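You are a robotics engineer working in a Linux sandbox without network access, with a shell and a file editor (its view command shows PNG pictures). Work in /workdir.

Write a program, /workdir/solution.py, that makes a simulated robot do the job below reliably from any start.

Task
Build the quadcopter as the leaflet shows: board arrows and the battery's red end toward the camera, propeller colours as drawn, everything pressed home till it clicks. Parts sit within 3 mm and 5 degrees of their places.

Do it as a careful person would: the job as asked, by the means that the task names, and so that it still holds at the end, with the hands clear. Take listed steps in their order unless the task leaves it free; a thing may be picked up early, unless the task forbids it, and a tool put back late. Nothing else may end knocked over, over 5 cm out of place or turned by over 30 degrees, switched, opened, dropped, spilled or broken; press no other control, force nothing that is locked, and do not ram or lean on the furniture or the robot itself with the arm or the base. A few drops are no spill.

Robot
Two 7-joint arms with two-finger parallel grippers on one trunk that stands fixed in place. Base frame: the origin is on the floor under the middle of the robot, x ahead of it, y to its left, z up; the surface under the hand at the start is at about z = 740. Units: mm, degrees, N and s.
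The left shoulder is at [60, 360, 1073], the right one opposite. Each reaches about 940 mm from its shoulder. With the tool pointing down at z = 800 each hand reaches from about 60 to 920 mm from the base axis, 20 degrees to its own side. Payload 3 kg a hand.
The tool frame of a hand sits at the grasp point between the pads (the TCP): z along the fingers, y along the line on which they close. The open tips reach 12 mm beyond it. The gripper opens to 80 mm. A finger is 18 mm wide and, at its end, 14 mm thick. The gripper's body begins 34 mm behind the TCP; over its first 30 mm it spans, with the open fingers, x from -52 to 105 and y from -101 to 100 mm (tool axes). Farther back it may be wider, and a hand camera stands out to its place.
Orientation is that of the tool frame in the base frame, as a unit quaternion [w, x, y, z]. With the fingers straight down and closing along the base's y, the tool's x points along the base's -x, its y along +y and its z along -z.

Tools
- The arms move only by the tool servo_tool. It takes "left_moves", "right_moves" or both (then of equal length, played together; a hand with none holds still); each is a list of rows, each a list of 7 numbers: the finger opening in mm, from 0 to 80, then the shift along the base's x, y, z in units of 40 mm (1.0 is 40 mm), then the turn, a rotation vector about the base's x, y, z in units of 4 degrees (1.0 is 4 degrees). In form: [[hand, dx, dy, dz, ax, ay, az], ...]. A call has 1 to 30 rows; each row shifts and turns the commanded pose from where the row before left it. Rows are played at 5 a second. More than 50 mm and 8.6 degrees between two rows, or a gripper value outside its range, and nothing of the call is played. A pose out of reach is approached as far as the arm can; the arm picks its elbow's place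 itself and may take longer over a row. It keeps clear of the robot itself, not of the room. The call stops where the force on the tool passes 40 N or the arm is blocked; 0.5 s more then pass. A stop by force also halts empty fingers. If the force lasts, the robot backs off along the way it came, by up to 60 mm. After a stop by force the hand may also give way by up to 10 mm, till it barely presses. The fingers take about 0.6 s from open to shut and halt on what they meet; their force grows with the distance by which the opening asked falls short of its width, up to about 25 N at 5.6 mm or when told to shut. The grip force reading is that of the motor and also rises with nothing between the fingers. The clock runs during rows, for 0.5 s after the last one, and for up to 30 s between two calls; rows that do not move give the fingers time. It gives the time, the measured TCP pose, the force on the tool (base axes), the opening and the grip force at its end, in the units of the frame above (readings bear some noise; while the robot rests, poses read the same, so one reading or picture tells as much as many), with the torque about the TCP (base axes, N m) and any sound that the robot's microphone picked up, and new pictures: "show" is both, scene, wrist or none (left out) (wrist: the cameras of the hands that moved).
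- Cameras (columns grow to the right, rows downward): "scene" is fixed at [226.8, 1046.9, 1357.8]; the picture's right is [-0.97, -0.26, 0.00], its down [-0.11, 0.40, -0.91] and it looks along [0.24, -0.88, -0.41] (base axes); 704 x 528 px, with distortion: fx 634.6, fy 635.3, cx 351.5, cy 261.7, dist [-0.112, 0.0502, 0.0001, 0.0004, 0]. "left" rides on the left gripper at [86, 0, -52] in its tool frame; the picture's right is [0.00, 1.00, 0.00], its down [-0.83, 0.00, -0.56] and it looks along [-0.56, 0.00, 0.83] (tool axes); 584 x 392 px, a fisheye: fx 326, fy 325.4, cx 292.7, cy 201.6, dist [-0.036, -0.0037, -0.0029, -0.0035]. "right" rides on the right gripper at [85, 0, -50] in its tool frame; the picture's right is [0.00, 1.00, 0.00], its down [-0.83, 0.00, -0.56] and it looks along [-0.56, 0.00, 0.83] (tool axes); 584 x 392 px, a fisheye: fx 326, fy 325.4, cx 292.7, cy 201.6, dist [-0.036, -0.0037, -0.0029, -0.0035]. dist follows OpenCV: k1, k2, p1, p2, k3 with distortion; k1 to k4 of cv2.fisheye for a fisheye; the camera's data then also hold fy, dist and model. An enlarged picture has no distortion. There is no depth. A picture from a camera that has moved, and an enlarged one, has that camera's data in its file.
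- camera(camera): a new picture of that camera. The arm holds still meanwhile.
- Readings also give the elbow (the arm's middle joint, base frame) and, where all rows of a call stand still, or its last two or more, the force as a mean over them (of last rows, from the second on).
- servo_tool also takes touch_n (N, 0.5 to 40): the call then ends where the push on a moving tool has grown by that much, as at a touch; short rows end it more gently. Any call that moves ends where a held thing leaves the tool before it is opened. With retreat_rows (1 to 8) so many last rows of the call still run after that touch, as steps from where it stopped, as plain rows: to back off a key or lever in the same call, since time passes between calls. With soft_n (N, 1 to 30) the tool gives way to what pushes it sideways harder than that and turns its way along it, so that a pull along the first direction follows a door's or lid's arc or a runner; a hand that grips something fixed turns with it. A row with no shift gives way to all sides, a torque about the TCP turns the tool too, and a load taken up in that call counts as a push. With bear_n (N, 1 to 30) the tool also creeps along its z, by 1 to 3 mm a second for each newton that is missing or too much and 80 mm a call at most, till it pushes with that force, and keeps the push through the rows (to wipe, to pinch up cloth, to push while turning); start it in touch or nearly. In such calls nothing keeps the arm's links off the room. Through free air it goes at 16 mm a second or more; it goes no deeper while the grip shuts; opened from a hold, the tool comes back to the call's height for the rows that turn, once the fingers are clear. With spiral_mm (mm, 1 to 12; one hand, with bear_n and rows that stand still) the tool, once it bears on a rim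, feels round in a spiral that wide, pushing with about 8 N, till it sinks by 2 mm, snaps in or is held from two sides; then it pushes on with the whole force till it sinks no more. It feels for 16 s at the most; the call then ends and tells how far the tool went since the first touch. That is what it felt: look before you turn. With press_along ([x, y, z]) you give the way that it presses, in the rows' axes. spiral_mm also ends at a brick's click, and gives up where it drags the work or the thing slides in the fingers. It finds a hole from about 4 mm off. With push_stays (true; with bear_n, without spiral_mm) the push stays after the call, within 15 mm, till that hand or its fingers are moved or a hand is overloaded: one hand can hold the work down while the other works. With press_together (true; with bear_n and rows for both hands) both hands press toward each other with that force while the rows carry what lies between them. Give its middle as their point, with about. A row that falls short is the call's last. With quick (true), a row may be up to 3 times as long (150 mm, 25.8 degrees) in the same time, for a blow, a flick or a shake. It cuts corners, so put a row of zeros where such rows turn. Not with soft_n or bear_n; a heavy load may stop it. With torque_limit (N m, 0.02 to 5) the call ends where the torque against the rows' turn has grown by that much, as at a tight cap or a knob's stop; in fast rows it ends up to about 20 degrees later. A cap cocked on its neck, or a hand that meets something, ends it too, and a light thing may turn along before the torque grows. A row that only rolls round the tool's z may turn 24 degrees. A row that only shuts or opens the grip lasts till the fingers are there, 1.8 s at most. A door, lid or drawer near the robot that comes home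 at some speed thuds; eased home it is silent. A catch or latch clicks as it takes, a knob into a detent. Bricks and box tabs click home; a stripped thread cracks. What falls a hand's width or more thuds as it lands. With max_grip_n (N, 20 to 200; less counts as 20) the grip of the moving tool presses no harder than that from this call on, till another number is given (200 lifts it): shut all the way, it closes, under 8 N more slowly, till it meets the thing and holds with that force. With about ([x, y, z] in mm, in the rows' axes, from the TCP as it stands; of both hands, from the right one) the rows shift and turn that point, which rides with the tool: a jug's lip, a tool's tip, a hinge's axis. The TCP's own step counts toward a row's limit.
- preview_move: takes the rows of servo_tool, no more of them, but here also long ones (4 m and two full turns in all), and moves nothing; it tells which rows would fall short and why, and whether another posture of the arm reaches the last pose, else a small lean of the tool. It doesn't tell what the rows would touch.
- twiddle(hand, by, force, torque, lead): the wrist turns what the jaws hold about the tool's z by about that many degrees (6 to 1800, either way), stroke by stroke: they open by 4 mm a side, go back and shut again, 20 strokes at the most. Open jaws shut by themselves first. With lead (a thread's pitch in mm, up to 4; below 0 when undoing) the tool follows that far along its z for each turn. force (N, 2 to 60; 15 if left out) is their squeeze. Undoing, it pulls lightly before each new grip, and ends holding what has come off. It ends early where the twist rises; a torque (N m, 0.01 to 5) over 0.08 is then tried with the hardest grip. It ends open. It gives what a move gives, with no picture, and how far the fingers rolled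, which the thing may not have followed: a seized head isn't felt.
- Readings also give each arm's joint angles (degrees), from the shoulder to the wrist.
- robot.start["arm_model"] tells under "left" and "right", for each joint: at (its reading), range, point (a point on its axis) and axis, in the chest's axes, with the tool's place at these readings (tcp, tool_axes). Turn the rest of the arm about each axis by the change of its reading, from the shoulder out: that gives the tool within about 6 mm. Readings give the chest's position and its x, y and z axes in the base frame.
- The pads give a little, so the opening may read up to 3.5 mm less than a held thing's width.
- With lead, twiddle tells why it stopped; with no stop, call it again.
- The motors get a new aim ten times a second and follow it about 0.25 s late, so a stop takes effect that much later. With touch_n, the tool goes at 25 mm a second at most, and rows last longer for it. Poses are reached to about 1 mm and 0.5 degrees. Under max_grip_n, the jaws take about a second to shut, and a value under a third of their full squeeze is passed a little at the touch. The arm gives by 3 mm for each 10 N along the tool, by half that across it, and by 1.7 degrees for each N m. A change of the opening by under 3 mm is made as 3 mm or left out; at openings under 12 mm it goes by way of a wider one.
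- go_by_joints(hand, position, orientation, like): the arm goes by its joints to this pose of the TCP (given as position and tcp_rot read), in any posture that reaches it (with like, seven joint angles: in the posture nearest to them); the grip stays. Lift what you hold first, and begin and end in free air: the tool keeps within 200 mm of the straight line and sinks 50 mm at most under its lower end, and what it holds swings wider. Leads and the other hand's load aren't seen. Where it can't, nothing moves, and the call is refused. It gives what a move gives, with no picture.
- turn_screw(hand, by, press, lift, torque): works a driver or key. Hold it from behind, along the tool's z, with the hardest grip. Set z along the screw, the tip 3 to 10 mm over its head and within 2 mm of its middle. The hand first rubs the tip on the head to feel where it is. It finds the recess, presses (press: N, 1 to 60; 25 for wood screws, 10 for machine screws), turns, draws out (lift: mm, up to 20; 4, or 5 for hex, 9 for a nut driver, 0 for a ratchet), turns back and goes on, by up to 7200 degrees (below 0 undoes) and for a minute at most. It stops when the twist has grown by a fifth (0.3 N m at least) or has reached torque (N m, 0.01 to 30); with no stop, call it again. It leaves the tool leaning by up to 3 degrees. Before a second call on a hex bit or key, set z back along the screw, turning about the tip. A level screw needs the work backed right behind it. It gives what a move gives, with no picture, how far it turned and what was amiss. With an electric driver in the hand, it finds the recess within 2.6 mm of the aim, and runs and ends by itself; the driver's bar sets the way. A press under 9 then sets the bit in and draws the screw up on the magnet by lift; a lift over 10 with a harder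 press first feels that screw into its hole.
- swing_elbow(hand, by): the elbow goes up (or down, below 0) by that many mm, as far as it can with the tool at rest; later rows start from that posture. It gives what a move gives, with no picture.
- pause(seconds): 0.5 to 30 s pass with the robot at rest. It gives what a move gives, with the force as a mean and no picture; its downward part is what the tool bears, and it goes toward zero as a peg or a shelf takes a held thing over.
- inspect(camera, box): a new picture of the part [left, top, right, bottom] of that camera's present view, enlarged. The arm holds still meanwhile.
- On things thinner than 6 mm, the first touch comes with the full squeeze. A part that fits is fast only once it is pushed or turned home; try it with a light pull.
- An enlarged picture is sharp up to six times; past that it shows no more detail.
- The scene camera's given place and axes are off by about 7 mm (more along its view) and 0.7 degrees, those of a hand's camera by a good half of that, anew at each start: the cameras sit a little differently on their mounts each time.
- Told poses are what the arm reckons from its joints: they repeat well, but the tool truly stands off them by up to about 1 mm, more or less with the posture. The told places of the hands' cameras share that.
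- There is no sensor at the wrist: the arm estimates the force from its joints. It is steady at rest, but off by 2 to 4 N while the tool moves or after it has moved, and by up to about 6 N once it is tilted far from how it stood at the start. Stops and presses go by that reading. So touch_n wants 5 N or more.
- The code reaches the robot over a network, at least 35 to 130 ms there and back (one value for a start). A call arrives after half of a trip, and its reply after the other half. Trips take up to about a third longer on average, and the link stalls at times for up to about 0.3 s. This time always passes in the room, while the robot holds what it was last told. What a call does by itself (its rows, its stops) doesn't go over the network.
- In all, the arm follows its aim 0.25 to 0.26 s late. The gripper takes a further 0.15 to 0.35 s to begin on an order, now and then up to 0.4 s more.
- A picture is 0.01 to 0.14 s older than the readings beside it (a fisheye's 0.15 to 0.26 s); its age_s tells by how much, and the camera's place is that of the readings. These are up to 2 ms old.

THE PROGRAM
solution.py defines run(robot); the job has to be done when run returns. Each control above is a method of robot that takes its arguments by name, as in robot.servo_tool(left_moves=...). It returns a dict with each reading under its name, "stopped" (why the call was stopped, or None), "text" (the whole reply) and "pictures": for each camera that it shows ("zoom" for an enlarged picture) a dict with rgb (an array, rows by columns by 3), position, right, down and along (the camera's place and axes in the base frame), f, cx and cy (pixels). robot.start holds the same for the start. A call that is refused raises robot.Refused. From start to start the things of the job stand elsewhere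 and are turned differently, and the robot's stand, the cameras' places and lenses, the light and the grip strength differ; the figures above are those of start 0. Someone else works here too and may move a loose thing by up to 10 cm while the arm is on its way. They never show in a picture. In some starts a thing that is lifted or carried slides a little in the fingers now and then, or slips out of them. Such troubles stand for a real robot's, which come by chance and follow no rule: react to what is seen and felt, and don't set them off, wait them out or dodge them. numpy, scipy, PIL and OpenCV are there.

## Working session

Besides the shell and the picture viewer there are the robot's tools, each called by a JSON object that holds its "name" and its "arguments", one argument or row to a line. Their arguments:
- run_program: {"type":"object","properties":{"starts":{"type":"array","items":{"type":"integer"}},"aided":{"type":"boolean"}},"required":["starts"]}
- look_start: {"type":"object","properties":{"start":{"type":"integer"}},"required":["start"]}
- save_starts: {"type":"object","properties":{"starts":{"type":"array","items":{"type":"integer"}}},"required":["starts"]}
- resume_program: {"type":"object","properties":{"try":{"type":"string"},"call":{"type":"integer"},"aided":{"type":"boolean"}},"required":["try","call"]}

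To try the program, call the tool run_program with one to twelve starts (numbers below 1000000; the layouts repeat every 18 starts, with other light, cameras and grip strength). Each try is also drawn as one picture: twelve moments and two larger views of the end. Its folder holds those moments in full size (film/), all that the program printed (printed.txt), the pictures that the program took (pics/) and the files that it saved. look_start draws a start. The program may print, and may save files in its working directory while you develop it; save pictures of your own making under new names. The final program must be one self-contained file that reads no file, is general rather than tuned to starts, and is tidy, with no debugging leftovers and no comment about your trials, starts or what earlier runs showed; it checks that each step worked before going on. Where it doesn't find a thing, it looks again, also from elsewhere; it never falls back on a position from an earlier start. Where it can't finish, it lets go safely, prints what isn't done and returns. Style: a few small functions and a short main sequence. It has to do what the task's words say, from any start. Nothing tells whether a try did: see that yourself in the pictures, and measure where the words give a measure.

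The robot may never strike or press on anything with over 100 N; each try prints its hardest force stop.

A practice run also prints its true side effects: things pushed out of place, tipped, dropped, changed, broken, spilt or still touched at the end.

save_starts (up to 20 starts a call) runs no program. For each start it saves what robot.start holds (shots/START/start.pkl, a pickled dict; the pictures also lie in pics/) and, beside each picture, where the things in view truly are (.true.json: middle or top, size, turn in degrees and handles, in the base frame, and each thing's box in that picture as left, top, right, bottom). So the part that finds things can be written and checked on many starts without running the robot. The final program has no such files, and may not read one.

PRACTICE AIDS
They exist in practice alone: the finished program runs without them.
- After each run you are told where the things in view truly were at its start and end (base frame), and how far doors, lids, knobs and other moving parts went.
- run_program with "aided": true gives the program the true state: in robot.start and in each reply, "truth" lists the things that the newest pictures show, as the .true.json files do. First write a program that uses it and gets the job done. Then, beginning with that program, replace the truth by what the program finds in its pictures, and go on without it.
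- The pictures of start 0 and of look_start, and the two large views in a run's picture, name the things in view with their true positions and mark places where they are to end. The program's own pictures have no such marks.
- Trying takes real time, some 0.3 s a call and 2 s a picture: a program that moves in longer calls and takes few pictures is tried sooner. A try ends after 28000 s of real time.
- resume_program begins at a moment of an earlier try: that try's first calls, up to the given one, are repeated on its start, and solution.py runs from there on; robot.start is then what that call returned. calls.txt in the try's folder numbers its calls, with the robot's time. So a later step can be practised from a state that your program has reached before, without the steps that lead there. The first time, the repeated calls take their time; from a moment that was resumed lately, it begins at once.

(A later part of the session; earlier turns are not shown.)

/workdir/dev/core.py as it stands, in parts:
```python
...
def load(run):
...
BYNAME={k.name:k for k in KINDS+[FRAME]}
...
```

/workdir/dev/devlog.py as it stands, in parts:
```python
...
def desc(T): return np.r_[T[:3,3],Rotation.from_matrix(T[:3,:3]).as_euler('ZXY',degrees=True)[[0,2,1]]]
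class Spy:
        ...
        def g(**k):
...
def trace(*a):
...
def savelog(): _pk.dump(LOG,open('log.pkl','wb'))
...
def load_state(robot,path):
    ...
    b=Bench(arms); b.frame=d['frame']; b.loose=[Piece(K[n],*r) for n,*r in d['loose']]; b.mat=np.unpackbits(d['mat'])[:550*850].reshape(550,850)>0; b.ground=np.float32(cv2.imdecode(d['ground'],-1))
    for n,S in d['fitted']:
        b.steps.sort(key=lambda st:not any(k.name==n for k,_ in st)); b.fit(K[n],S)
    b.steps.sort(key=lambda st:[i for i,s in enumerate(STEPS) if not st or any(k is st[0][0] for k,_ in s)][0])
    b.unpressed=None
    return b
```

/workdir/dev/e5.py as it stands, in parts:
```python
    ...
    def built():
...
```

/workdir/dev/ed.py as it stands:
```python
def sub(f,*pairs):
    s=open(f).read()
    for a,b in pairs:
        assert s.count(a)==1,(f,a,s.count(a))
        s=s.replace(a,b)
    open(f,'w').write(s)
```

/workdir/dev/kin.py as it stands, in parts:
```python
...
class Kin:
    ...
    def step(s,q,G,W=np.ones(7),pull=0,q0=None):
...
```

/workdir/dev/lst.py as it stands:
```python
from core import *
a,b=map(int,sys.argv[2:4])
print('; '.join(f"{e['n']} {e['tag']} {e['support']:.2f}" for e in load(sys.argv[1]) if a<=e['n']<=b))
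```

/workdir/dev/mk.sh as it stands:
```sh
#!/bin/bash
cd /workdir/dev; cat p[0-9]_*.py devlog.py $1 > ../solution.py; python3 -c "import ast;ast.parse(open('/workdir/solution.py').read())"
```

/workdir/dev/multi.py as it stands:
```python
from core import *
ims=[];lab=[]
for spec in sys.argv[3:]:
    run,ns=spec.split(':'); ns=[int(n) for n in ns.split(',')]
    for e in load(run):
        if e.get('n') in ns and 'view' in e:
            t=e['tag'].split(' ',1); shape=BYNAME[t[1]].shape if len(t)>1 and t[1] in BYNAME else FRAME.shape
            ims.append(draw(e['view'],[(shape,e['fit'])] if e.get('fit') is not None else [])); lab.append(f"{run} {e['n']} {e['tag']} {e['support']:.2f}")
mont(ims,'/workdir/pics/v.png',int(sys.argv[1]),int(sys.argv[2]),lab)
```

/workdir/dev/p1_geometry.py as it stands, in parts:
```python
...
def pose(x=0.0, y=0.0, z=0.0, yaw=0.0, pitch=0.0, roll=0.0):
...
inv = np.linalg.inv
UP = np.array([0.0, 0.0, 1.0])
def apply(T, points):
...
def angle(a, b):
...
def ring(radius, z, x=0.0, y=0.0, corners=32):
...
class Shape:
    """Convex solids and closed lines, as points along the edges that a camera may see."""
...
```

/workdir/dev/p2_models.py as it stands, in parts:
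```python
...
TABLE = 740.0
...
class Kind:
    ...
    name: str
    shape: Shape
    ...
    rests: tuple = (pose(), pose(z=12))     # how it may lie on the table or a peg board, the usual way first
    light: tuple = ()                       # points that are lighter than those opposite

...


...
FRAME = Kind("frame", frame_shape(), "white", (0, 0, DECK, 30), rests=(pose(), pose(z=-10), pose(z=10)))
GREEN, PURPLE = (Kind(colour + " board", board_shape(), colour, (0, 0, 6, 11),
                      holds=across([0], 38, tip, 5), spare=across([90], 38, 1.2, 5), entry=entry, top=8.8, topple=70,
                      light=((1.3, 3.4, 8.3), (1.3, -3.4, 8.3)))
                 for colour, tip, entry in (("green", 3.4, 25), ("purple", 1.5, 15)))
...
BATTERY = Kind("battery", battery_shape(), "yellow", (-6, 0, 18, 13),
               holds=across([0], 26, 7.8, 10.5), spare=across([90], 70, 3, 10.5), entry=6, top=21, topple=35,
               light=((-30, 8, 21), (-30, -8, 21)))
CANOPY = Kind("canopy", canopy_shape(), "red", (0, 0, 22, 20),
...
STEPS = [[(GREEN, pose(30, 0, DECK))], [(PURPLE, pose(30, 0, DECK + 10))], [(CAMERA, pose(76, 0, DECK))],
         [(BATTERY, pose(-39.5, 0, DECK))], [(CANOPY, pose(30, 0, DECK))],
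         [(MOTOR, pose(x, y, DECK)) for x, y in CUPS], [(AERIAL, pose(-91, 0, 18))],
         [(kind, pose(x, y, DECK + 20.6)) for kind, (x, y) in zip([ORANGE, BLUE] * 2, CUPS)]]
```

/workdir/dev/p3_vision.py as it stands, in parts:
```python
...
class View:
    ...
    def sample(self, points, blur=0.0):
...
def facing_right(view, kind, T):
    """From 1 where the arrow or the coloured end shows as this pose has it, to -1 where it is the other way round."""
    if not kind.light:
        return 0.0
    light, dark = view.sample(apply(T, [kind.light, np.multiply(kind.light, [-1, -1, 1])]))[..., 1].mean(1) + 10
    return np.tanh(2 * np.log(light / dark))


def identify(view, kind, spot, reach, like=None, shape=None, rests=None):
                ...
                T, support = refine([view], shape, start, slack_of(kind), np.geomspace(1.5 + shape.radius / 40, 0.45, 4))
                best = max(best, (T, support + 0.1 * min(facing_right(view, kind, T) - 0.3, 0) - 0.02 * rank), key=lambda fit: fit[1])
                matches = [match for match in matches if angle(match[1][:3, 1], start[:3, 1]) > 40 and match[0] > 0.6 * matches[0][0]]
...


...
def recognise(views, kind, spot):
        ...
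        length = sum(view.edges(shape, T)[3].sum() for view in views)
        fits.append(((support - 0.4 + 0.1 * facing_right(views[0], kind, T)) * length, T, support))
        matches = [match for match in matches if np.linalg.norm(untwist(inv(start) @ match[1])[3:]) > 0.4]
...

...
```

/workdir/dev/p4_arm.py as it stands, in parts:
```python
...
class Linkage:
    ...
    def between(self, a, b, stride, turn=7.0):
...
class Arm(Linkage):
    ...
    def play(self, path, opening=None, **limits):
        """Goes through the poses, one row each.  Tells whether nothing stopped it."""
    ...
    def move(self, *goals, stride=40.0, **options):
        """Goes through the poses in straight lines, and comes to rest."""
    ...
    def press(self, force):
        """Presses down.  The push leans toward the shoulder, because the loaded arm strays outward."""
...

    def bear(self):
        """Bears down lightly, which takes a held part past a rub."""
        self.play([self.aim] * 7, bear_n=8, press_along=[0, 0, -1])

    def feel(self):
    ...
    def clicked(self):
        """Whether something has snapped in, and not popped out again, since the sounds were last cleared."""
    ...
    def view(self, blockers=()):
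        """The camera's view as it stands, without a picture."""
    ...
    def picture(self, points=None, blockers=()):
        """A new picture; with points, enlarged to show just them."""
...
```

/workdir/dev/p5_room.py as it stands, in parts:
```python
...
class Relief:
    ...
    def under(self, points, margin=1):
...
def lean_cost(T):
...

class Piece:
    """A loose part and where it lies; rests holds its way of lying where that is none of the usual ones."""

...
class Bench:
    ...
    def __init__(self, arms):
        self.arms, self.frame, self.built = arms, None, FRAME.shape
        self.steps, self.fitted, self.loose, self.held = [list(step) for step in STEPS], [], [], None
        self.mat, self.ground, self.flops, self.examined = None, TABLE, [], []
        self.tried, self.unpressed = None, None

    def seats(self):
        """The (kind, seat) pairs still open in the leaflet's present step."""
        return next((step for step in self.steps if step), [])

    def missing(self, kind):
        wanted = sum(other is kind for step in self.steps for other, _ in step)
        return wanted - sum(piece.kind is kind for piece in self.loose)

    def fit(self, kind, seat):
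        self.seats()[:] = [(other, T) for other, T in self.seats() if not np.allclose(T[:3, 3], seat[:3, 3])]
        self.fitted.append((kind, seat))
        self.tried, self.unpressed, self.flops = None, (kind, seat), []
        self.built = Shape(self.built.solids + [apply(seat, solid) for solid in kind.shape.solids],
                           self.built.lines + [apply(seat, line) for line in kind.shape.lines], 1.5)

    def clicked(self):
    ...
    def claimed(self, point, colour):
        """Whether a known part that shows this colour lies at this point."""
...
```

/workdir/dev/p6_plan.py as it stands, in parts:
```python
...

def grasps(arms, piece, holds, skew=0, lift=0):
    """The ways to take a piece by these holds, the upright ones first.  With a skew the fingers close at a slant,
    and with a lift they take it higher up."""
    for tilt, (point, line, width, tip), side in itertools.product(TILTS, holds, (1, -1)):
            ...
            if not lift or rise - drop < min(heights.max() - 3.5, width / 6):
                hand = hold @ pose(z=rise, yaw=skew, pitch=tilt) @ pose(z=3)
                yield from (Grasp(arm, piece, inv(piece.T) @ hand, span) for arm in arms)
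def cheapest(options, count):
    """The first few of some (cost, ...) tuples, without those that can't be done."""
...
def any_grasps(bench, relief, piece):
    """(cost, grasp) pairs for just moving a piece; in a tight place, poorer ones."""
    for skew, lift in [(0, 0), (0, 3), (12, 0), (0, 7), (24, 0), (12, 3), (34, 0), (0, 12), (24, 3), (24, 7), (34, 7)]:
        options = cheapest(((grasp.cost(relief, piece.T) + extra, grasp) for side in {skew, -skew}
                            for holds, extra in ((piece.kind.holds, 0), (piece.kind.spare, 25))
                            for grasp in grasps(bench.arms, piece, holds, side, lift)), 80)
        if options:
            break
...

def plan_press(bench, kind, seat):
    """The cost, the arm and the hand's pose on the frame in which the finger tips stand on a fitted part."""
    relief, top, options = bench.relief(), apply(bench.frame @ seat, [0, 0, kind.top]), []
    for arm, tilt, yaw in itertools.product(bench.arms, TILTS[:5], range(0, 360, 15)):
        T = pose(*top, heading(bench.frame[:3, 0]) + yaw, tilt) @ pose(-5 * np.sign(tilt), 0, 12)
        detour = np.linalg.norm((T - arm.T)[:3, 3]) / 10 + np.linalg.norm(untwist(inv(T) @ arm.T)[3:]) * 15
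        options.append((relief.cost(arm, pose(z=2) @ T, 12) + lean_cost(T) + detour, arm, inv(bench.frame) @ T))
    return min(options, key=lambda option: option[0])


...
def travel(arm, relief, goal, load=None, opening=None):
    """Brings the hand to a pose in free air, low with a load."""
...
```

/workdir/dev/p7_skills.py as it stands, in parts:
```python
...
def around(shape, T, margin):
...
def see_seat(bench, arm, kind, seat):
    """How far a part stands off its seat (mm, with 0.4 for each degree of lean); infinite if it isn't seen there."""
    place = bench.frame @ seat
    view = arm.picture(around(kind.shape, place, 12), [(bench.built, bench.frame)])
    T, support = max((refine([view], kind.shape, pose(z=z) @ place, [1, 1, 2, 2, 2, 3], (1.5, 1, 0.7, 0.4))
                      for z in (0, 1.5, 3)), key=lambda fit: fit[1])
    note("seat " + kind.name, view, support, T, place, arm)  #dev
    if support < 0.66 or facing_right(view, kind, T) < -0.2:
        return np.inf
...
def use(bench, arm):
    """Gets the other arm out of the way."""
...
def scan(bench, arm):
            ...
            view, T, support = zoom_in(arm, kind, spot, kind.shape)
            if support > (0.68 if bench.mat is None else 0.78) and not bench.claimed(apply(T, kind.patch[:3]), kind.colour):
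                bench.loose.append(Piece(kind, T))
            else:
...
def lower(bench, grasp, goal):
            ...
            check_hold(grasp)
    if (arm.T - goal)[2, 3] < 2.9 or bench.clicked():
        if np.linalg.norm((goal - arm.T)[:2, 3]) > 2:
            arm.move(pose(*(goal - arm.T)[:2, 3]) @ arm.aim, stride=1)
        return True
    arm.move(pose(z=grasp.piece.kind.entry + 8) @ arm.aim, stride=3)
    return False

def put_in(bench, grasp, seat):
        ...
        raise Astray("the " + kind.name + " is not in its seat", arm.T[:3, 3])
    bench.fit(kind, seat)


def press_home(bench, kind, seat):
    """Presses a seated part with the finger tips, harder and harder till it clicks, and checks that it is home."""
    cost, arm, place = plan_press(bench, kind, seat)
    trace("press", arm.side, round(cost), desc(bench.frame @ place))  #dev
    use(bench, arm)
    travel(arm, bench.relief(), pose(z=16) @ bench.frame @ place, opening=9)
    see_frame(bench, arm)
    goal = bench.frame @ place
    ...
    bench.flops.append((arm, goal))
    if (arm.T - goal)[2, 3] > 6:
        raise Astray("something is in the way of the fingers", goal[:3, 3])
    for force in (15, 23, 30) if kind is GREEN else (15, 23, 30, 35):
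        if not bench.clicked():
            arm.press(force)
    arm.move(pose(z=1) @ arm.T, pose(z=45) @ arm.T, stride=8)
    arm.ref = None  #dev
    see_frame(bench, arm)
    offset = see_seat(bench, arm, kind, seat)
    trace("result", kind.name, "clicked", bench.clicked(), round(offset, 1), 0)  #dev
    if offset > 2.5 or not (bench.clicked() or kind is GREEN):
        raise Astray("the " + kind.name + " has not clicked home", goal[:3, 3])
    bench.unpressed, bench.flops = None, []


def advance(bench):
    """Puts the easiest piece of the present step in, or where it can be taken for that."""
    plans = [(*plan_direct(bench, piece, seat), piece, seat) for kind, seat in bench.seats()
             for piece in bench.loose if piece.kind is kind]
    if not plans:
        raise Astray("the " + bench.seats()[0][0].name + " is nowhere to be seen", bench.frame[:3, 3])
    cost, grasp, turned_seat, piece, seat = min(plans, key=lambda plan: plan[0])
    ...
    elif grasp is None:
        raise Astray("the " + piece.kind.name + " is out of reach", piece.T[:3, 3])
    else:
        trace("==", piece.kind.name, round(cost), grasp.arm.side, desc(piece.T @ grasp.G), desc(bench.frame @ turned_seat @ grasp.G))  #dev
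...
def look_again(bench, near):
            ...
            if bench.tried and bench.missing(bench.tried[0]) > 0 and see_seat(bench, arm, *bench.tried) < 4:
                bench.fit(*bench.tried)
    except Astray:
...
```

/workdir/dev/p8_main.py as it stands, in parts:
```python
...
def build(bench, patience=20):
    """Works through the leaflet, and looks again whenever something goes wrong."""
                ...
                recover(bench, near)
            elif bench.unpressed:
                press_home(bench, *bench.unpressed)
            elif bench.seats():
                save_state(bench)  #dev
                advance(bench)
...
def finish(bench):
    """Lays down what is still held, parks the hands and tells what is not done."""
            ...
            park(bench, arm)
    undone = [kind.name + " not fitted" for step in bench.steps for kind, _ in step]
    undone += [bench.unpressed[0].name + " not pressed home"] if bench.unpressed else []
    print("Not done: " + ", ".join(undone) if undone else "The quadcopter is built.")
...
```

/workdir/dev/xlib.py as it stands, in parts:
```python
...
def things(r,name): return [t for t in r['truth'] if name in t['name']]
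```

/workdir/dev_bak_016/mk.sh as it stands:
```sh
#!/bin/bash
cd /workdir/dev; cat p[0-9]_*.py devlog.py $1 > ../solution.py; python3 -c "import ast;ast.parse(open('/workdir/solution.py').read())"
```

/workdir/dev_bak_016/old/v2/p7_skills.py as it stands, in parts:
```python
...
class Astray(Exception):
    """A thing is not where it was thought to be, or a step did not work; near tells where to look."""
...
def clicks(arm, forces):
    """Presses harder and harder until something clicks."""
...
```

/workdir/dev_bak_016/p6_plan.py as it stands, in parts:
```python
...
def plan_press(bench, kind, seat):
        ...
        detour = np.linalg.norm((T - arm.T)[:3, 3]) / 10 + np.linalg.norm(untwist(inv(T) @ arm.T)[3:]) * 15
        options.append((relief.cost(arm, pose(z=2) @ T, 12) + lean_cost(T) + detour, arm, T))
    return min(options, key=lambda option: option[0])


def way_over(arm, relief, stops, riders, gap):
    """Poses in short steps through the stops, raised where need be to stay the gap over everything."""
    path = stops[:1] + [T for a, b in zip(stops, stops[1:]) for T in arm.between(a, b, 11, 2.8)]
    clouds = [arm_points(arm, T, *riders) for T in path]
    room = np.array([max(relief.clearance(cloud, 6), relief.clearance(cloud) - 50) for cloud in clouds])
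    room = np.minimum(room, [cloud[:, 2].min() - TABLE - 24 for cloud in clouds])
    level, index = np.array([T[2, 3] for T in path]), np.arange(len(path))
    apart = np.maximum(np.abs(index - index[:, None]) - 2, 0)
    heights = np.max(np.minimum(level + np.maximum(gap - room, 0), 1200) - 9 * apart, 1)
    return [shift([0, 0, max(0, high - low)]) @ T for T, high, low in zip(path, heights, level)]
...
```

View /workdir/pics/v.png

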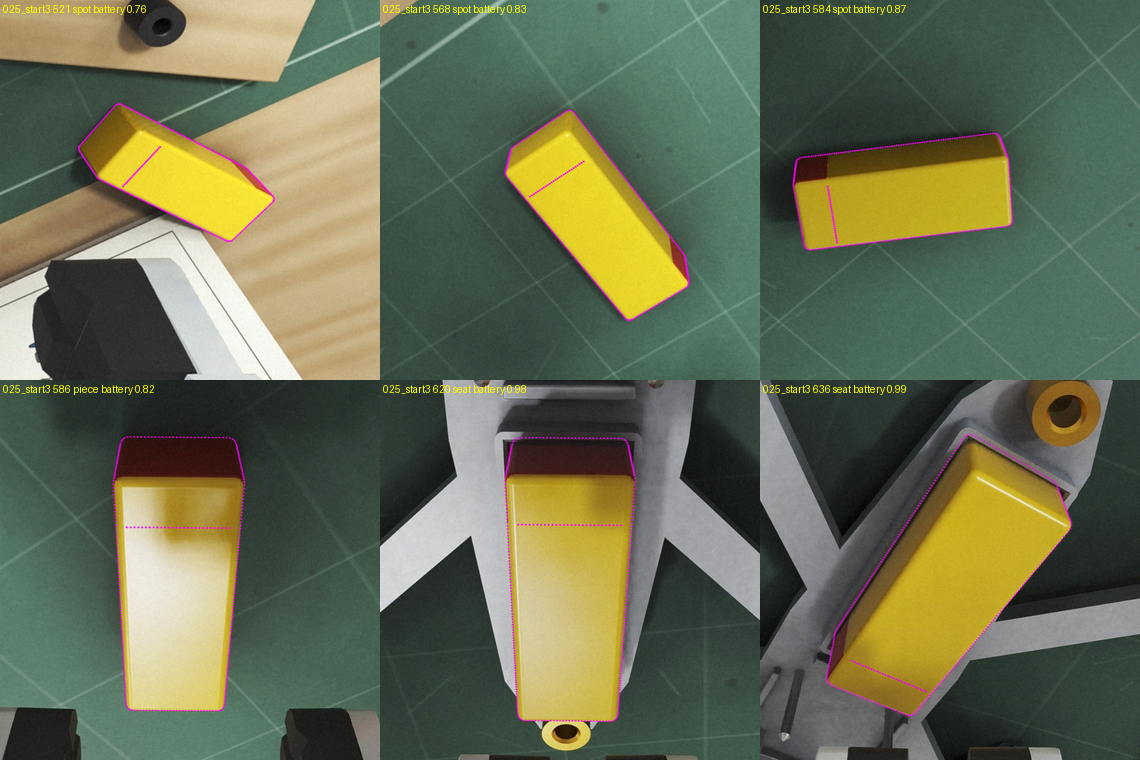

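```bash
cd /workdir/dev; awk -F'[][ ]+' '$2>=132 && $2<=185' /workdir/runs/025_start3/trace.txt | grep -E "bear_n|touch_n|frame|==" | sed -E 's/\[.(stopped in row [0-9]+).{40}(.{0,60}).*/\1 \2/; s/  +/ /g' | cut -c1-170 | head -34; cat core.py | head -40
```

```text
[132 209s] == purple board 88 right [391.24 147.82 756.49 170.78 33. -0.04] [666.44 -85.17 772.46 -4.61 32.95 -0.03]
[145 236s] frame 0.86 [-0.04 -0.03 0.21 0.01 -0.03 -0.01]
[150 240s] frame 0.86 [-0.71 -0.6 -0.13 0.01 -0.01 -0.03]
[154 245s] r {'touch_n': 6} d [-0.32 -0.68 11.58] miss [-7.1 -0.7 10.39] F [-0.6 -1.7 0.2] w 37.2 stopped in row 7 nged by as much as was asked; the commanded pose now li
[155 247s] r {'bear_n': 8} d [-0.12 -0.58 11.38] miss [ 0.27 0.12 -0.06] F [-4.3 -3.3 9.1] w 37.2 []
[156 264s] r {'bear_n': 7, 'spiral_mm': 3} d [ 1.78 -2.28 11.48] miss [ 1.65 -1.54 1.19] F [-2.2 0.6 5.7] w 37.2 ['the right tool went since the first touch: [2.0, -1.9, 
[159 266s] frame 0.86 [ 1.58 -2.96 -0.07 -0.14 -0. -0.01]
[160 268s] r {'touch_n': 9} d [ 1.18 -3.38 21.38] miss [-0.39 -0.2 0.37] F [-0.7 -0.6 -0.5] w 37.2 []
[162 268s] frame 0.87 [-0.41 -0.07 0.09 -0.05 -0.02 0.01]
[163 269s] r {'touch_n': 9} d [ 1.18 -3.18 17.38] miss [0.05 0.07 0.44] F [ 0. -0.7 -0.9] w 37.2 []
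[164 271s] r {'touch_n': 6} d [ 0.29 0.15 11.54] miss [-6.63 0.17 10.65] F [ 1.2 -0.4 -0.3] w 37.2 stopped in row 8 nged by as much as was asked; the commanded pose now l
[165 273s] r {'bear_n': 8} d [ 0.49 0.25 11.34] miss [ 0.27 0.12 -0.06] F [ 0. -0.9 7.7] w 37.2 []
[166 290s] r {'bear_n': 7, 'spiral_mm': 3} d [ 0.49 -2.95 11.34] miss [ 0.23 -3.19 0.16] F [ 1.7 -1.1 3.9] w 37.2 ['the right tool went since the first touch: [-0.3, -3.0
[169 292s] frame 0.87 [-0.75 -3.35 -0.27 -0.36 0.02 0. ]
[170 294s] r {'touch_n': 9} d [-1.11 -3.25 20.54] miss [-0.03 0.25 -0.13] F [-0.8 0.1 -1.2] w 37.2 []
[172 294s] frame 0.86 [-0.31 -0.42 0.42 -0.03 -0.04 0.03]
[173 295s] r {'touch_n': 9} d [-0.81 -4.45 17.44] miss [ 0.36 -0.5 0.6 ] F [-0.7 0.9 -1.4] w 37.2 []
[176 299s] r {'touch_n': 6} d [ 0.69 -0.35 11.6 ] miss [-6.3 -0.27 10.94] F [-0.4 0.1 -1.1] w 37.2 stopped in row 8 nged by as much as was asked; the commanded pose now l
[177 301s] r {'bear_n': 8} d [ 0.79 -0.35 11.4 ] miss [ 0.19 0.01 -0.11] F [-1.7 -0.3 6.8] w 37.2 []
[178 318s] r {'bear_n': 7, 'spiral_mm': 3} d [ 0.79 -3.75 11.2 ] miss [ 0.37 -3.39 0. ] F [1.3 1. 4.1] w 37.2 ['the right tool went since the first touch: [0.1, -3.3, 0.0
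[183 331s] r {'touch_n': 6} d [-47.61 154.35 -16. ] miss [-0.71 -0.26 2.3 ] F [0. 2.6 0.8] w 37.2 stopped in row 10 nged by as much as was asked; the commanded pose now l
import glob,pickle,os,sys
for f in sorted(glob.glob('/workdir/dev/p[0-9]_*.py'))+['/workdir/dev/devlog.py']: exec(compile(open(f).read(),f,'exec'))
def load(run):
    L=pickle.load(open(sorted(glob.glob(f'/workdir/runs/{run}/log.pkl') or glob.glob(f'/workdir/runs/{run}*/log.pkl'))[0],'rb'))
    for e in L:
        if 'png' in e: e['view']=View(cv2.imdecode(e['png'],1),e['lens'],e['T'],[(hand_shape(e['width']),e['hand'])] if 'width' in e else [])
    return L
def draw(view,items,k=1,crop=None):
    im=cv2.resize(view.rgb,None,fx=k,fy=k,interpolation=cv2.INTER_CUBIC)
    for shape,T in items:
        _,px,_,_=view.edges(shape,T)
        for p in (px+0.5)*k-0.5: cv2.circle(im,(int(round(p[0]*8)),int(round(p[1]*8))),int(5*k),(255,0,255),-1,cv2.LINE_AA,3)
    return im
from mont import mont
BYNAME={k.name:k for k in KINDS+[FRAME]}
class Fake:
    def __init__(s,n): s.start=pickle.load(open(f'/workdir/shots/{n}/start.pkl','rb'))
```

```bash
cd /workdir/dev; ls /workdir/runs | tr '\n' ' '; cat > t5.py <<'EOF'
from core import *
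import collections
R=collections.defaultdict(list)
for run in sorted(os.listdir('/workdir/runs')):
    if run<'016' or not os.path.exists(f'/workdir/runs/{run}/log.pkl') or run.startswith('025'): continue
    try: L=load(run)
    except Exception as ex: print(run,ex); continue
    for e in L:
        t=e.get('tag','').split(' ',1)
        if len(t)>1 and t[1] in BYNAME and 'view' in e and e.get('fit') is not None and e['support']>0.68 and BYNAME[t[1]].light:
            R[t[1],t[0]].append((round(float(facing_right(e['view'],BYNAME[t[1]],e['fit'])),2),run,e['n']))
for k,v in sorted(R.items()): v.sort(); print(k,len(v),v[:3],'med',v[len(v)//2][0])
EOF
python3 t5.py
```

```text
002_start7 003_start7 004_start7 005_start7 006_start7 007_start7 008_start7 009_start7 010_start7 011_start16 011_start2 012_start1 012_start14 012_start16 012_start8 013_start2 014_start2 015_start2 016_start2 017_start1 017_start7 017_start8 018_start1 019_start1 020_start10 020_start12 020_start14 020_start3 021_start14 023_start14 024_start18 024_start22 024_start23 024_start24 024_start27 025_start3 ('battery', 'load') 25 [(0.35, '017_start7', 216), (0.47, '017_start7', 213), (0.57, '024_start22', 307)] med 0.93
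('battery', 'piece') 14 [(-0.24, '020_start14', 165), (0.88, '020_start3', 186), (0.91, '024_start18', 168)] med 0.98
('battery', 'seat') 24 [(0.31, '020_start14', 187), (0.73, '020_start14', 196), (0.86, '020_start10', 191)] med 0.98
('battery', 'spot') 20 [(0.28, '024_start18', 18), (0.4, '024_start24', 17), (0.79, '017_start7', 18)] med 0.97
('green board', 'load') 25 [(0.94, '017_start8', 74), (0.94, '024_start22', 180), (0.95, '024_start22', 183)] med 0.97
('green board', 'piece') 18 [(0.9, '024_start24', 62), (0.95, '020_start12', 64), (0.97, '024_start22', 173)] med 0.99
('green board', 'seat') 24 [(0.85, '020_start3', 119), (0.89, '020_start3', 109), (0.97, '024_start18', 85)] med 0.99
('green board', 'spot') 17 [(0.86, '020_start12', 25), (0.99, '017_start1', 25), (0.99, '017_start7', 38)] med 0.99
('purple board', 'load') 25 [(0.97, '017_start1', 129), (0.98, '017_start1', 132), (0.99, '017_start8', 142)] med 0.99
('purple board', 'piece') 16 [(0.95, '024_start24', 106), (0.97, '024_start23', 96), (0.99, '017_start8', 134)] med 1.0
('purple board', 'seat') 24 [(0.98, '017_start1', 141), (0.98, '020_start14', 118), (0.98, '020_start14', 129)] med 1.0
('purple board', 'spot') 14 [(0.99, '017_start8', 28), (0.99, '017_start8', 121), (0.99, '020_start3', 42)] med 1.0
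```

```bash
cd /workdir/dev; cat > /tmp/a.py <<'EOF'
import sys; sys.path.insert(0,'/workdir/dev')
from ed import sub
sub('p3_vision.py',
('''    """From 1 where the arrow or the coloured end shows as this pose has it, to -1 where it is the other way round."""
    if not kind.light:
        return 0.0
    light, dark = view.sample(apply(T, [kind.light, np.multiply(kind.light, [-1, -1, 1])]))[..., 1].mean(1) + 10
    return np.tanh(2 * np.log(light / dark))
''','''    """Above 0 where the arrow or the red end shows on top as this pose has it, below 0 where it should and doesn't."""
    if not kind.light or angle(T[:3, 2], view.eye - T[:3, 3]) > 75:
        return 0.0
    red, green, blue = np.float32(view.sample(apply(T, [kind.light, np.multiply(kind.light, [-1, 1, 1])]))).T
    tone = np.clip((green - blue + 4) / (np.abs(red - blue) + 4), 0.2, 1) if kind is BATTERY else green + 10
    return np.tanh(2 * np.log(tone[:, 0].mean() / tone[:, 1].mean())) - 0.5
'''),
('support + 0.1 * min(facing_right(view, kind, T) - 0.3, 0) - 0.02 * rank','support + 0.4 * min(facing_right(view, kind, T), 0) - 0.02 * rank'),
('(support - 0.4 + 0.1 * facing_right(views[0], kind, T)) * length','(support - 0.4 + 0.15 * sum(facing_right(view, kind, T) for view in views)) * length'),
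)
sub('p2_models.py',('light=((-30, 8, 21), (-30, -8, 21)))','light=((-30, 8, 21), (-30, 0, 21), (-30, -8, 21)))'),
('# points that are lighter than those opposite','# points on top that are lighter than those at the other end'))
sub('p7_skills.py',('facing_right(view, kind, T) < -0.2','facing_right(view, kind, T) < -0.3'))
EOF
python3 /tmp/a.py; sed -i "s/ or run.startswith('025')//; s/R\[t\[1\],t\[0\]\]/R[t[1],t[0],run[:3]=='025']/; s/print(k,len(v),v\[:3\]/k[0]=='battery' and print(k,len(v),v[:3],v[-1]/" t5.py; python3 t5.py
```

```text
('battery', 'load', False) 25 [(0.48, '017_start1', 348), (0.48, '017_start1', 353), (0.48, '017_start7', 213)] (0.49, '024_start24', 187) med 0.49
('battery', 'load', True) 4 [(-0.15, '025_start3', 598), (-0.1, '025_start3', 593), (0.0, '025_start3', 536)] (0.0, '025_start3', 562) med 0.0
('battery', 'odd', True) 6 [(-0.48, '025_start3', 547), (0.0, '025_start3', 525), (0.0, '025_start3', 525)] (0.0, '025_start3', 547) med 0.0
('battery', 'piece', False) 14 [(0.48, '020_start14', 165), (0.49, '016_start2', 227), (0.49, '017_start1', 341)] (0.5, '024_start23', 163) med 0.49
('battery', 'piece', True) 6 [(-0.83, '025_start3', 571), (-0.28, '025_start3', 586), (0.0, '025_start3', 527)] (0.49, '025_start3', 505) med 0.0
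('battery', 'seat', False) 24 [(0.49, '016_start2', 251), (0.49, '016_start2', 259), (0.49, '017_start1', 371)] (0.5, '020_start12', 224) med 0.49
('battery', 'seat', True) 42 [(-0.49, '025_start3', 752), (-0.48, '025_start3', 686), (-0.47, '025_start3', 770)] (-0.14, '025_start3', 1318) med -0.35
('battery', 'spot', False) 20 [(0.49, '017_start1', 17), (0.49, '017_start8', 19), (0.49, '020_start14', 19)] (0.5, '024_start24', 17) med 0.49
('battery', 'spot', True) 6 [(-0.49, '025_start3', 568), (-0.48, '025_start3', 521), (-0.41, '025_start3', 584)] (0.49, '025_start3', 502) med 0.36
```

```bash
cd /workdir/dev; cat > /tmp/a.py <<'EOF'
import sys; sys.path.insert(0,'/workdir/dev')
from ed import sub
sub('p3_vision.py',('support + 0.4 * min(facing_right(view, kind, T), 0) - 0.02 * rank','support - 0.3 * (facing_right(view, kind, T) < 0) - 0.02 * rank'))
sub('p7_skills.py',('facing_right(view, kind, T) < -0.3','facing_right(view, kind, T) < 0'))
EOF
python3 /tmp/a.py; python3 lst.py 025_start3 70 92; echo; python3 multi.py 4 330 025_start3:87,89 ; cat plans.py; cat res.sh
```

```text
80 piece motor 0.85; 81 frame 0.78; 82 survey 0.00; 83 spot green board 0.54; 87 odd green board 0.90; 87 odd green board 0.90; 87 odd green board 0.90; 89 piece motor 0.86; 90 piece green board 0.92; 91 frame 0.84; 92 survey 0.00

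from core import *
import time
def walkthrough(b,verbose=True):
    bad=0
    while b.seats():
        t=time.process_time()
        plans=[(*plan_direct(b,piece,seat),piece,seat) for kind,seat in b.seats() for piece in b.loose if piece.kind is kind]
        if not plans: print('  missing',b.seats()[0][0].name); b.fit(*b.seats()[0]); continue
        cost,grasp,ts,piece,seat=min(plans,key=lambda p:p[0])
        s=f'{piece.kind.name} {desc(piece.T)[:4].round()} direct {cost:.0f}'
        if cost>(150 if piece.kind is AERIAL else 60):
            r=plan_relay(b,piece,seat); s+=f' relay {r[0]:.0f}'
            if r[0]<cost:
                s+=f' {r[1].arm.side} {desc(piece.T@r[1].G).round()} -> {desc(r[2])[:4].round()}'
                piece.T=r[2]; cost,grasp,ts=plan_direct(b,piece,seat); s+=f' then {cost:.0f}'
        if grasp is not None: s+=f' {grasp.arm.side} {desc(piece.T@grasp.G)[3:5].round()} {desc(b.frame@ts@grasp.G)[3:5].round()}'
        b.loose.remove(piece); b.fit(piece.kind,seat if ts is None else ts)
        pc=plan_press(b,piece.kind,seat)
        if verbose or cost>45 or 'relay' in s or pc[0]>200: print(' ',s,'press',round(min(pc[0],999)),f'{time.process_time()-t:.1f}s',flush=True)
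if __name__=='__main__':
    for p in sys.argv[1:]:
        print(p); walkthrough(load_state(None,p),False)
#!/bin/bash
# res.sh RUN CALL [MOST]: build a solution that goes on from a saved state
cat > e11.py <<F


def run(robot):
    robot=Spy(robot); robot.n=$2; b=load_state(robot,'/workdir/runs/$1/state_$2.pkl')
    try: build(b,${3:-1}); finish(b)
    finally: savelog()
F
./mk.sh e11.py
```

View /workdir/pics/v.png

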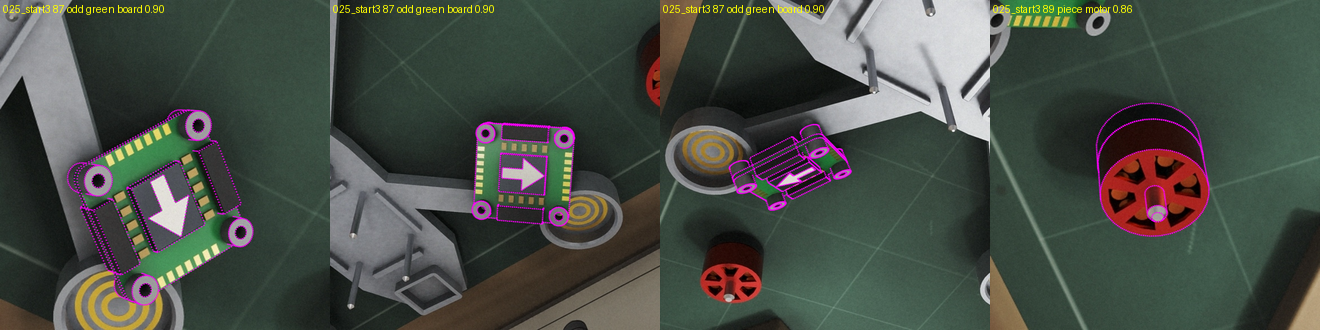

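```bash
cd /workdir/dev; cat > /tmp/a.py <<'EOF'
import sys; sys.path.insert(0,'/workdir/dev')
from ed import sub
sub('p5_room.py',
('''class Piece:
''','''def assembly(parts):
    """The shape of the frame with these (kind, seat) pairs on it."""
    return Shape(FRAME.shape.solids + [apply(seat, solid) for kind, seat in parts for solid in kind.shape.solids],
                 FRAME.shape.lines + [apply(seat, line) for kind, seat in parts for line in kind.shape.lines], 1.5)


class Piece:
'''),
('''        self.steps, self.fitted, self.loose, self.held = [list(step) for step in STEPS], [], [], None
        self.mat, self.ground, self.flops, self.examined = None, TABLE, [], []
        self.tried, self.unpressed = None, None

    def seats(self):
        """The (kind, seat) pairs still open in the leaflet's present step."""
        return next((step for step in self.steps if step), [])

    def missing(self, kind):
        wanted = sum(other is kind for step in self.steps for other, _ in step)
        return wanted - sum(piece.kind is kind for piece in self.loose)

    def fit(self, kind, seat):
        self.seats()[:] = [(other, T) for other, T in self.seats() if not np.allclose(T[:3, 3], seat[:3, 3])]
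        self.fitted.append((kind, seat))
        self.tried, self.unpressed, self.flops = None, (kind, seat), []
        self.built = Shape(self.built.solids + [apply(seat, solid) for solid in kind.shape.solids],
                           self.built.lines + [apply(seat, line) for line in kind.shape.lines], 1.5)
''','''        self.fitted, self.loose, self.held, self.tried, self.pressed = [], [], None, None, True
        self.mat, self.ground, self.flops, self.examined = None, TABLE, [], []

    def steps(self):
        """The leaflet's steps that are still to do, each with its open (kind, seat) pairs."""
        done = [(kind, *seat[:3, 3].round()) for kind, seat in self.fitted]
        steps = [[(kind, seat) for kind, seat in step if (kind, *seat[:3, 3].round()) not in done] for step in STEPS]
        return [step for step in steps if step]

    def missing(self, kind):
        wanted = sum(other is kind for step in self.steps() for other, _ in step)
        return wanted - sum(piece.kind is kind for piece in self.loose)

    def record(self, fitted):
        """Notes which parts sit in the frame; one that was just added is still to be pressed home."""
        self.pressed, self.fitted, self.built = len(fitted) < len(self.fitted), fitted, assembly(fitted)
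        self.tried, self.flops = None, []
'''))
sub('p6_plan.py',
('''def plan_press(bench, kind, seat):
    """The cost, the arm and the hand's pose on the frame in which the finger tips stand on a fitted part."""
    relief, top, options = bench.relief(), apply(bench.frame @ seat, [0, 0, kind.top]), []
''','''def plan_press(bench, relief, top):
    """The cheapest (cost, arm, pose of the hand) in which the finger tips stand on a point."""
    options = []
'''),
('''+ lean_cost(T) + detour, arm, inv(bench.frame) @ T))
    return min(options, key=lambda option: option[0])
''','''+ lean_cost(T) + detour, arm, T))
    return min(options, key=lambda option: option[0])


def way_out(relief, piece):
    """The level shift that brings a piece into the open past the fewest things."""
    points = apply(piece.T, piece.kind.shape.points)
    middle = points.mean(0)
    disc = np.vstack([ring(piece.kind.shape.radius + margin, 0) for margin in (-10, 5, 20, 35)]) + middle
    return min(ring(35, 0, corners=16), key=lambda step: (
        np.mean(relief.under(disc + step) > TABLE) + np.linalg.norm((middle + step)[:2] - [520, 0]) / 700
        + 3 * np.mean([relief.under(points + share * step) > points[:, 2] + 1 for share in (0.25, 0.5, 0.75, 1)])))
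'''),
('''def grasps(arms, piece, holds, skew=0, lift=0):
    """The ways to take a piece by these holds, the upright ones first.  With a skew the fingers close at a slant,
    and with a lift they take it higher up."""''','''def grasps(arms, piece, holds, skew=0, lift=0, aside=0):
    """The ways to take a piece by these holds, the upright ones first.  With a skew the fingers close at a slant,
    with a lift they take it higher up, and aside moves them off its middle."""'''),
('hand = hold @ pose(z=rise, yaw=skew, pitch=tilt) @ pose(z=3)','hand = hold @ pose(aside, 0, rise, skew, tilt) @ pose(z=3)'),
('''    for skew, lift in [(0, 0), (0, 3), (12, 0), (0, 7), (24, 0), (12, 3), (34, 0), (0, 12), (24, 3), (24, 7), (34, 7)]:
        options = cheapest(((grasp.cost(relief, piece.T) + extra, grasp) for side in {skew, -skew}
                            for holds, extra in ((piece.kind.holds, 0), (piece.kind.spare, 25))
                            for grasp in grasps(bench.arms, piece, holds, side, lift)), 80)
''','''    for skew, lift, aside in [(0, 0, 0), (0, 3, 0), (0, 0, 5), (12, 0, 0), (0, 7, 0), (0, 3, 5), (24, 0, 0), (12, 3, 5),
                              (0, 12, 0), (24, 3, 0), (24, 7, 0)]:
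        options = cheapest(((grasp.cost(relief, piece.T) + extra, grasp)
                            for holds, extra in ((piece.kind.holds, 0), (piece.kind.spare, 25))
                            for turn, offset in itertools.product({skew, -skew}, {aside, -aside})
                            for grasp in grasps(bench.arms, piece, holds, turn, lift, offset)), 80)
'''))
sub('p4_arm.py',
('''    def bear(self):
        """Bears down lightly, which takes a held part past a rub."""
        self.play([self.aim] * 7, bear_n=8, press_along=[0, 0, -1])
''','''    def bear(self, force=8, slide=(0, 0)):
        """Bears down lightly, which takes a held part past a rub, or slides what lies under the hand along."""
        path = self.between(self.aim, pose(*slide) @ self.aim, 2)
        self.play([self.aim] * 6 + path, bear_n=force, press_along=[0, 0, -1])
'''))
sub('p7_skills.py',
('''    view = arm.picture(around(kind.shape, place, 12), [(bench.built, bench.frame)])
''','''    others = assembly([part for part in bench.fitted if part[1] is not seat])
    view = arm.picture(around(kind.shape, place, 12), [(others, bench.frame)])
'''),
('''            if support > (0.68 if bench.mat is None else 0.78) and not bench.claimed(apply(T, kind.patch[:3]), kind.colour):
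''','''            needed = 0.68 if bench.mat is None else 0.78 if np.linalg.norm(spot - bench.frame[:3, 3]) > 135 else 1
            if support > needed and not bench.claimed(apply(T, kind.patch[:3]), kind.colour):
'''),
('''    if (arm.T - goal)[2, 3] < 2.9 or bench.clicked():
        if np.linalg.norm((goal - arm.T)[:2, 3]) > 2:
            arm.move(pose(*(goal - arm.T)[:2, 3]) @ arm.aim, stride=1)
        return True
''','''    if np.linalg.norm((goal - arm.T)[:2, 3]) > 2:
        arm.bear(6, (goal - arm.T)[:2, 3])      # takes the frame back to where it was
    if (arm.T - goal)[2, 3] < 2.9 or bench.clicked():
        return True
'''),
('''    bench.fit(kind, seat)


def press_home''','''    bench.record(bench.fitted + [(kind, seat)])


def press_home'''),
('''    """Presses a seated part with the finger tips, harder and harder till it clicks, and checks that it is home."""
    cost, arm, place = plan_press(bench, kind, seat)
    trace("press", arm.side, round(cost), desc(bench.frame @ place))  #dev
    use(bench, arm)
    travel(arm, bench.relief(), pose(z=16) @ bench.frame @ place, opening=9)
''','''    """Presses a seated part with the finger tips, harder and harder till it clicks.  The green board has no
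    catch, so it is measured instead.  A part that twice does not go home counts as loose again."""
    _, arm, goal = plan_press(bench, bench.relief(), apply(bench.frame @ seat, [0, 0, kind.top]))
    place = inv(bench.frame) @ goal
    trace("press", arm.side, round(_), desc(goal))  #dev
    use(bench, arm)
    travel(arm, bench.relief(), pose(z=16) @ goal, opening=9)
'''),
('''    if (arm.T - goal)[2, 3] > 6:
        raise Astray("something is in the way of the fingers", goal[:3, 3])
    for force in (15, 23, 30) if kind is GREEN else (15, 23, 30, 35):
        if not bench.clicked():
            arm.press(force)
''','''    for force in (15, 23, 30) if kind is GREEN else (15, 23, 30, 35):
        if not bench.clicked() and (arm.T - goal)[2, 3] < 6:
            arm.press(force)
'''),
('''    offset = see_seat(bench, arm, kind, seat)
    trace("result", kind.name, "clicked", bench.clicked(), round(offset, 1), 0)  #dev
    if offset > 2.5 or not (bench.clicked() or kind is GREEN):
        raise Astray("the " + kind.name + " has not clicked home", goal[:3, 3])
    bench.unpressed, bench.flops = None, []
''','''    trace("result", kind.name, "clicked", bench.clicked(), 0, 0)  #dev
    if not (bench.clicked() or kind is GREEN and see_seat(bench, arm, kind, seat) < 2.5):
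        if len(bench.flops) > 1:
            bench.record(bench.fitted[:-1])
        raise Astray("the " + kind.name + " has not clicked home", goal[:3, 3])
    bench.pressed, bench.flops = True, []


def drag_clear(bench, piece):
    """Slides a piece that the fingers can't get round into the open, with their tips on its top."""
    relief, middle = bench.relief(piece), apply(piece.T, piece.kind.shape.middle)
    cost, arm, goal = plan_press(bench, relief, middle + 4 * UP)
    trace("== drag", piece.kind.name, cost, arm.side, desc(goal), way_out(relief, piece))  #dev
    if cost == np.inf:
        raise Astray("the " + piece.kind.name + " is out of reach", middle)
    use(bench, arm)
    travel(arm, bench.relief(), pose(z=piece.kind.shape.radius + 10) @ goal, opening=0)
    arm.move(pose(z=-4) @ goal, stride=3, touch_n=6)
    arm.bear(4, way_out(relief, piece)[:2])
    arm.move(pose(z=40) @ arm.T, stride=8)
    bench.flops.append((arm, goal))
    bench.loose.remove(piece)
    raise Astray("the " + piece.kind.name + " had to be moved", arm.T[:3, 3])
'''),
('for kind, seat in bench.seats()\n','for kind, seat in bench.steps()[0]\n'),
('bench.seats()[0][0].name','bench.steps()[0][0][0].name'),
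('''        raise Astray("the " + piece.kind.name + " is out of reach", piece.T[:3, 3])
    else:''','''        drag_clear(bench, piece)
    else:'''),
('bench.fit(*bench.tried)','bench.record(bench.fitted + [bench.tried])'),
)
sub('p8_main.py',
('''            elif bench.unpressed:
                press_home(bench, *bench.unpressed)
            elif bench.seats():
''','''            elif not bench.pressed:
                press_home(bench, *bench.fitted[-1])
            elif bench.steps():
'''),
('for step in bench.steps for kind','for step in bench.steps() for kind'),
('''[bench.unpressed[0].name + " not pressed home"] if bench.unpressed else []''','''[] if bench.pressed else [bench.fitted[-1][0].name + " not pressed home"]'''))
sub('devlog.py',
('''    for n,S in d['fitted']:
        b.steps.sort(key=lambda st:not any(k.name==n for k,_ in st)); b.fit(K[n],S)
    b.steps.sort(key=lambda st:[i for i,s in enumerate(STEPS) if not st or any(k is st[0][0] for k,_ in s)][0])
    b.unpressed=None
''','''    b.record([(K[n],S) for n,S in d['fitted']]); b.pressed=True
'''))
sub('plans.py',('while b.seats():','while b.steps():'),('in b.seats() for','in b.steps()[0] for'),("b.seats()[0][0].name); b.fit(*b.seats()[0])","b.steps()[0][0][0].name); b.record(b.fitted+b.steps()[0][:1])"),
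('b.fit(piece.kind,seat if ts is None else ts)','b.record(b.fitted+[(piece.kind,seat if ts is None else ts)])'),('plan_press(b,piece.kind,seat)','plan_press(b,b.relief(),apply(b.frame@seat,[0,0,piece.kind.top]))'))
EOF
python3 /tmp/a.py; grep -n "seats()\|unpressed\|\.fit(" p*.py; cat > t6.py <<'EOF'
from core import *
import time
b=load_state(None,'/workdir/runs/025_start3/state_87.pkl'); p=[p for p in b.loose if p.kind is GREEN][0]
r=b.relief(p); t=time.time(); o=any_grasps(b,r,p); print(len(o),time.time()-t,[(round(c),desc(p.T@g.G).round()) for c,g in o[:3]])
print(way_out(r,p),desc(p.T),desc(b.frame)); c,a,T=plan_press(b,r,apply(p.T,p.kind.shape.middle)+4*UP); print(c,a.side,desc(T))
EOF
python3 t6.py
```

```text
0 1.0865435600280762 []
[-32.34  13.39   0.  ] [687.07 -12.85 752.72  45.95  -9.84 -31.72] [635.34 -82.74 740.16  -4.58   0.01   0.03]
17.404405857920462 right [684.61 -11.66 772.91 115.42   0.     0.  ]
```

```bash
cd /workdir/dev; cat > res.sh <<'EOF'
#!/bin/bash
# res.sh RUN CALL [patience] [parts]: build a solution that goes on from a saved state
cat > e11.py <<F


class Enough(BaseException): pass
_advance=advance
def run(robot):
    global advance
    robot=Spy(robot); robot.n=$2; b=load_state(robot,'/workdir/runs/$1/state_$2.pkl'); goal=len(b.fitted)+${4:-99}
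    def advance(bench):
        if len(bench.fitted)>=goal: raise Enough()
        _advance(bench)
    try:
        with suppress(Enough): build(b,${3:-1})
        finish(b)
    finally: savelog()
F
./mk.sh e11.py
EOF
./res.sh 025_start3 87 5 1
```

```text
(no output)
```

{"name": "resume_program", "arguments": {
  "try": "025_start3",
  "call": 87
}}

```text
start 3: the program ran to its end; ended at 393 s after 122 calls; force stops 2, the hardest at 40 N; side effects: none; picture: runs/026_start3/film.png
truly, at the start (base frame, mm): quadcopter frame middle [631.0, -81.0, 760.0], turned -5.0 degrees; green motor board middle [402.0, -476.0, 745.0], turned 125.0 degrees; purple flight board middle [442.0, -256.0, 745.0], turned 72.0 degrees; black camera middle [463.0, -338.0, 751.0], turned -132.0 degrees; yellow flight battery middle [461.0, 91.0, 750.0], turned 78.0 degrees; red canopy middle [445.0, -93.0, 755.0], turned -77.0 degrees; white aerial middle [407.0, 288.0, 747.0], turned 76.0 degrees; quadcopter motor middle [353.0, -80.0, 754.0], turned 70.0 degrees; quadcopter motor middle [460.0, -20.0, 754.0], turned 28.0 degrees; quadcopter motor middle [481.0, -170.0, 754.0], turned -160.0 degrees; quadcopter motor middle [685.0, 61.0, 754.0], turned 112.0 degrees; orange propeller middle [583.0, -278.0, 768.0], turned -84.0 degrees; orange propeller middle [576.0, 229.0, 768.0], turned -132.0 degrees; blue propeller middle [638.0, -276.0, 768.0], turned -85.0 degrees; blue propeller middle [620.0, 196.0, 768.0], turned -129.0 degrees; long peg board middle [620.0, 196.0, 755.0], turned -127.0 degrees
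truly, at the end (base frame, mm): quadcopter frame middle [629.0, -83.0, 760.0], turned -4.0 degrees; green motor board middle [663.0, -86.0, 761.0], turned -4.0 degrees; purple flight board middle [442.0, -256.0, 745.0], turned 72.0 degrees; black camera middle [463.0, -338.0, 751.0], turned -132.0 degrees; yellow flight battery middle [461.0, 91.0, 750.0], turned 78.0 degrees; red canopy middle [445.0, -93.0, 755.0], turned -77.0 degrees; white aerial middle [407.0, 288.0, 747.0], turned 76.0 degrees; quadcopter motor middle [353.0, -80.0, 754.0], turned 70.0 degrees; quadcopter motor middle [460.0, -20.0, 754.0], turned 28.0 degrees; quadcopter motor middle [481.0, -170.0, 754.0], turned -160.0 degrees; quadcopter motor middle [685.0, 61.0, 754.0], turned 112.0 degrees; orange propeller middle [583.0, -278.0, 768.0], turned -84.0 degrees; orange propeller middle [576.0, 229.0, 768.0], turned -132.0 degrees; blue propeller middle [638.0, -276.0, 768.0], turned -85.0 degrees; blue propeller middle [620.0, 196.0, 768.0], turned -129.0 degrees; blue receiver box middle [499.0, 371.0, 748.0], turned 8.0 degrees
Trouble: the green board had to be moved
Trouble: the green board has moved
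Trouble: the green board has not clicked home
Not done: purple board not fitted, camera not fitted, battery not fitted, canopy not fitted, motor not fitted, motor not fitted, motor not fitted, motor not fitted, aerial not fitted, orange propeller not fitted, blue propeller not fitted, orange propeller not fitted, blue propeller not fitted
```

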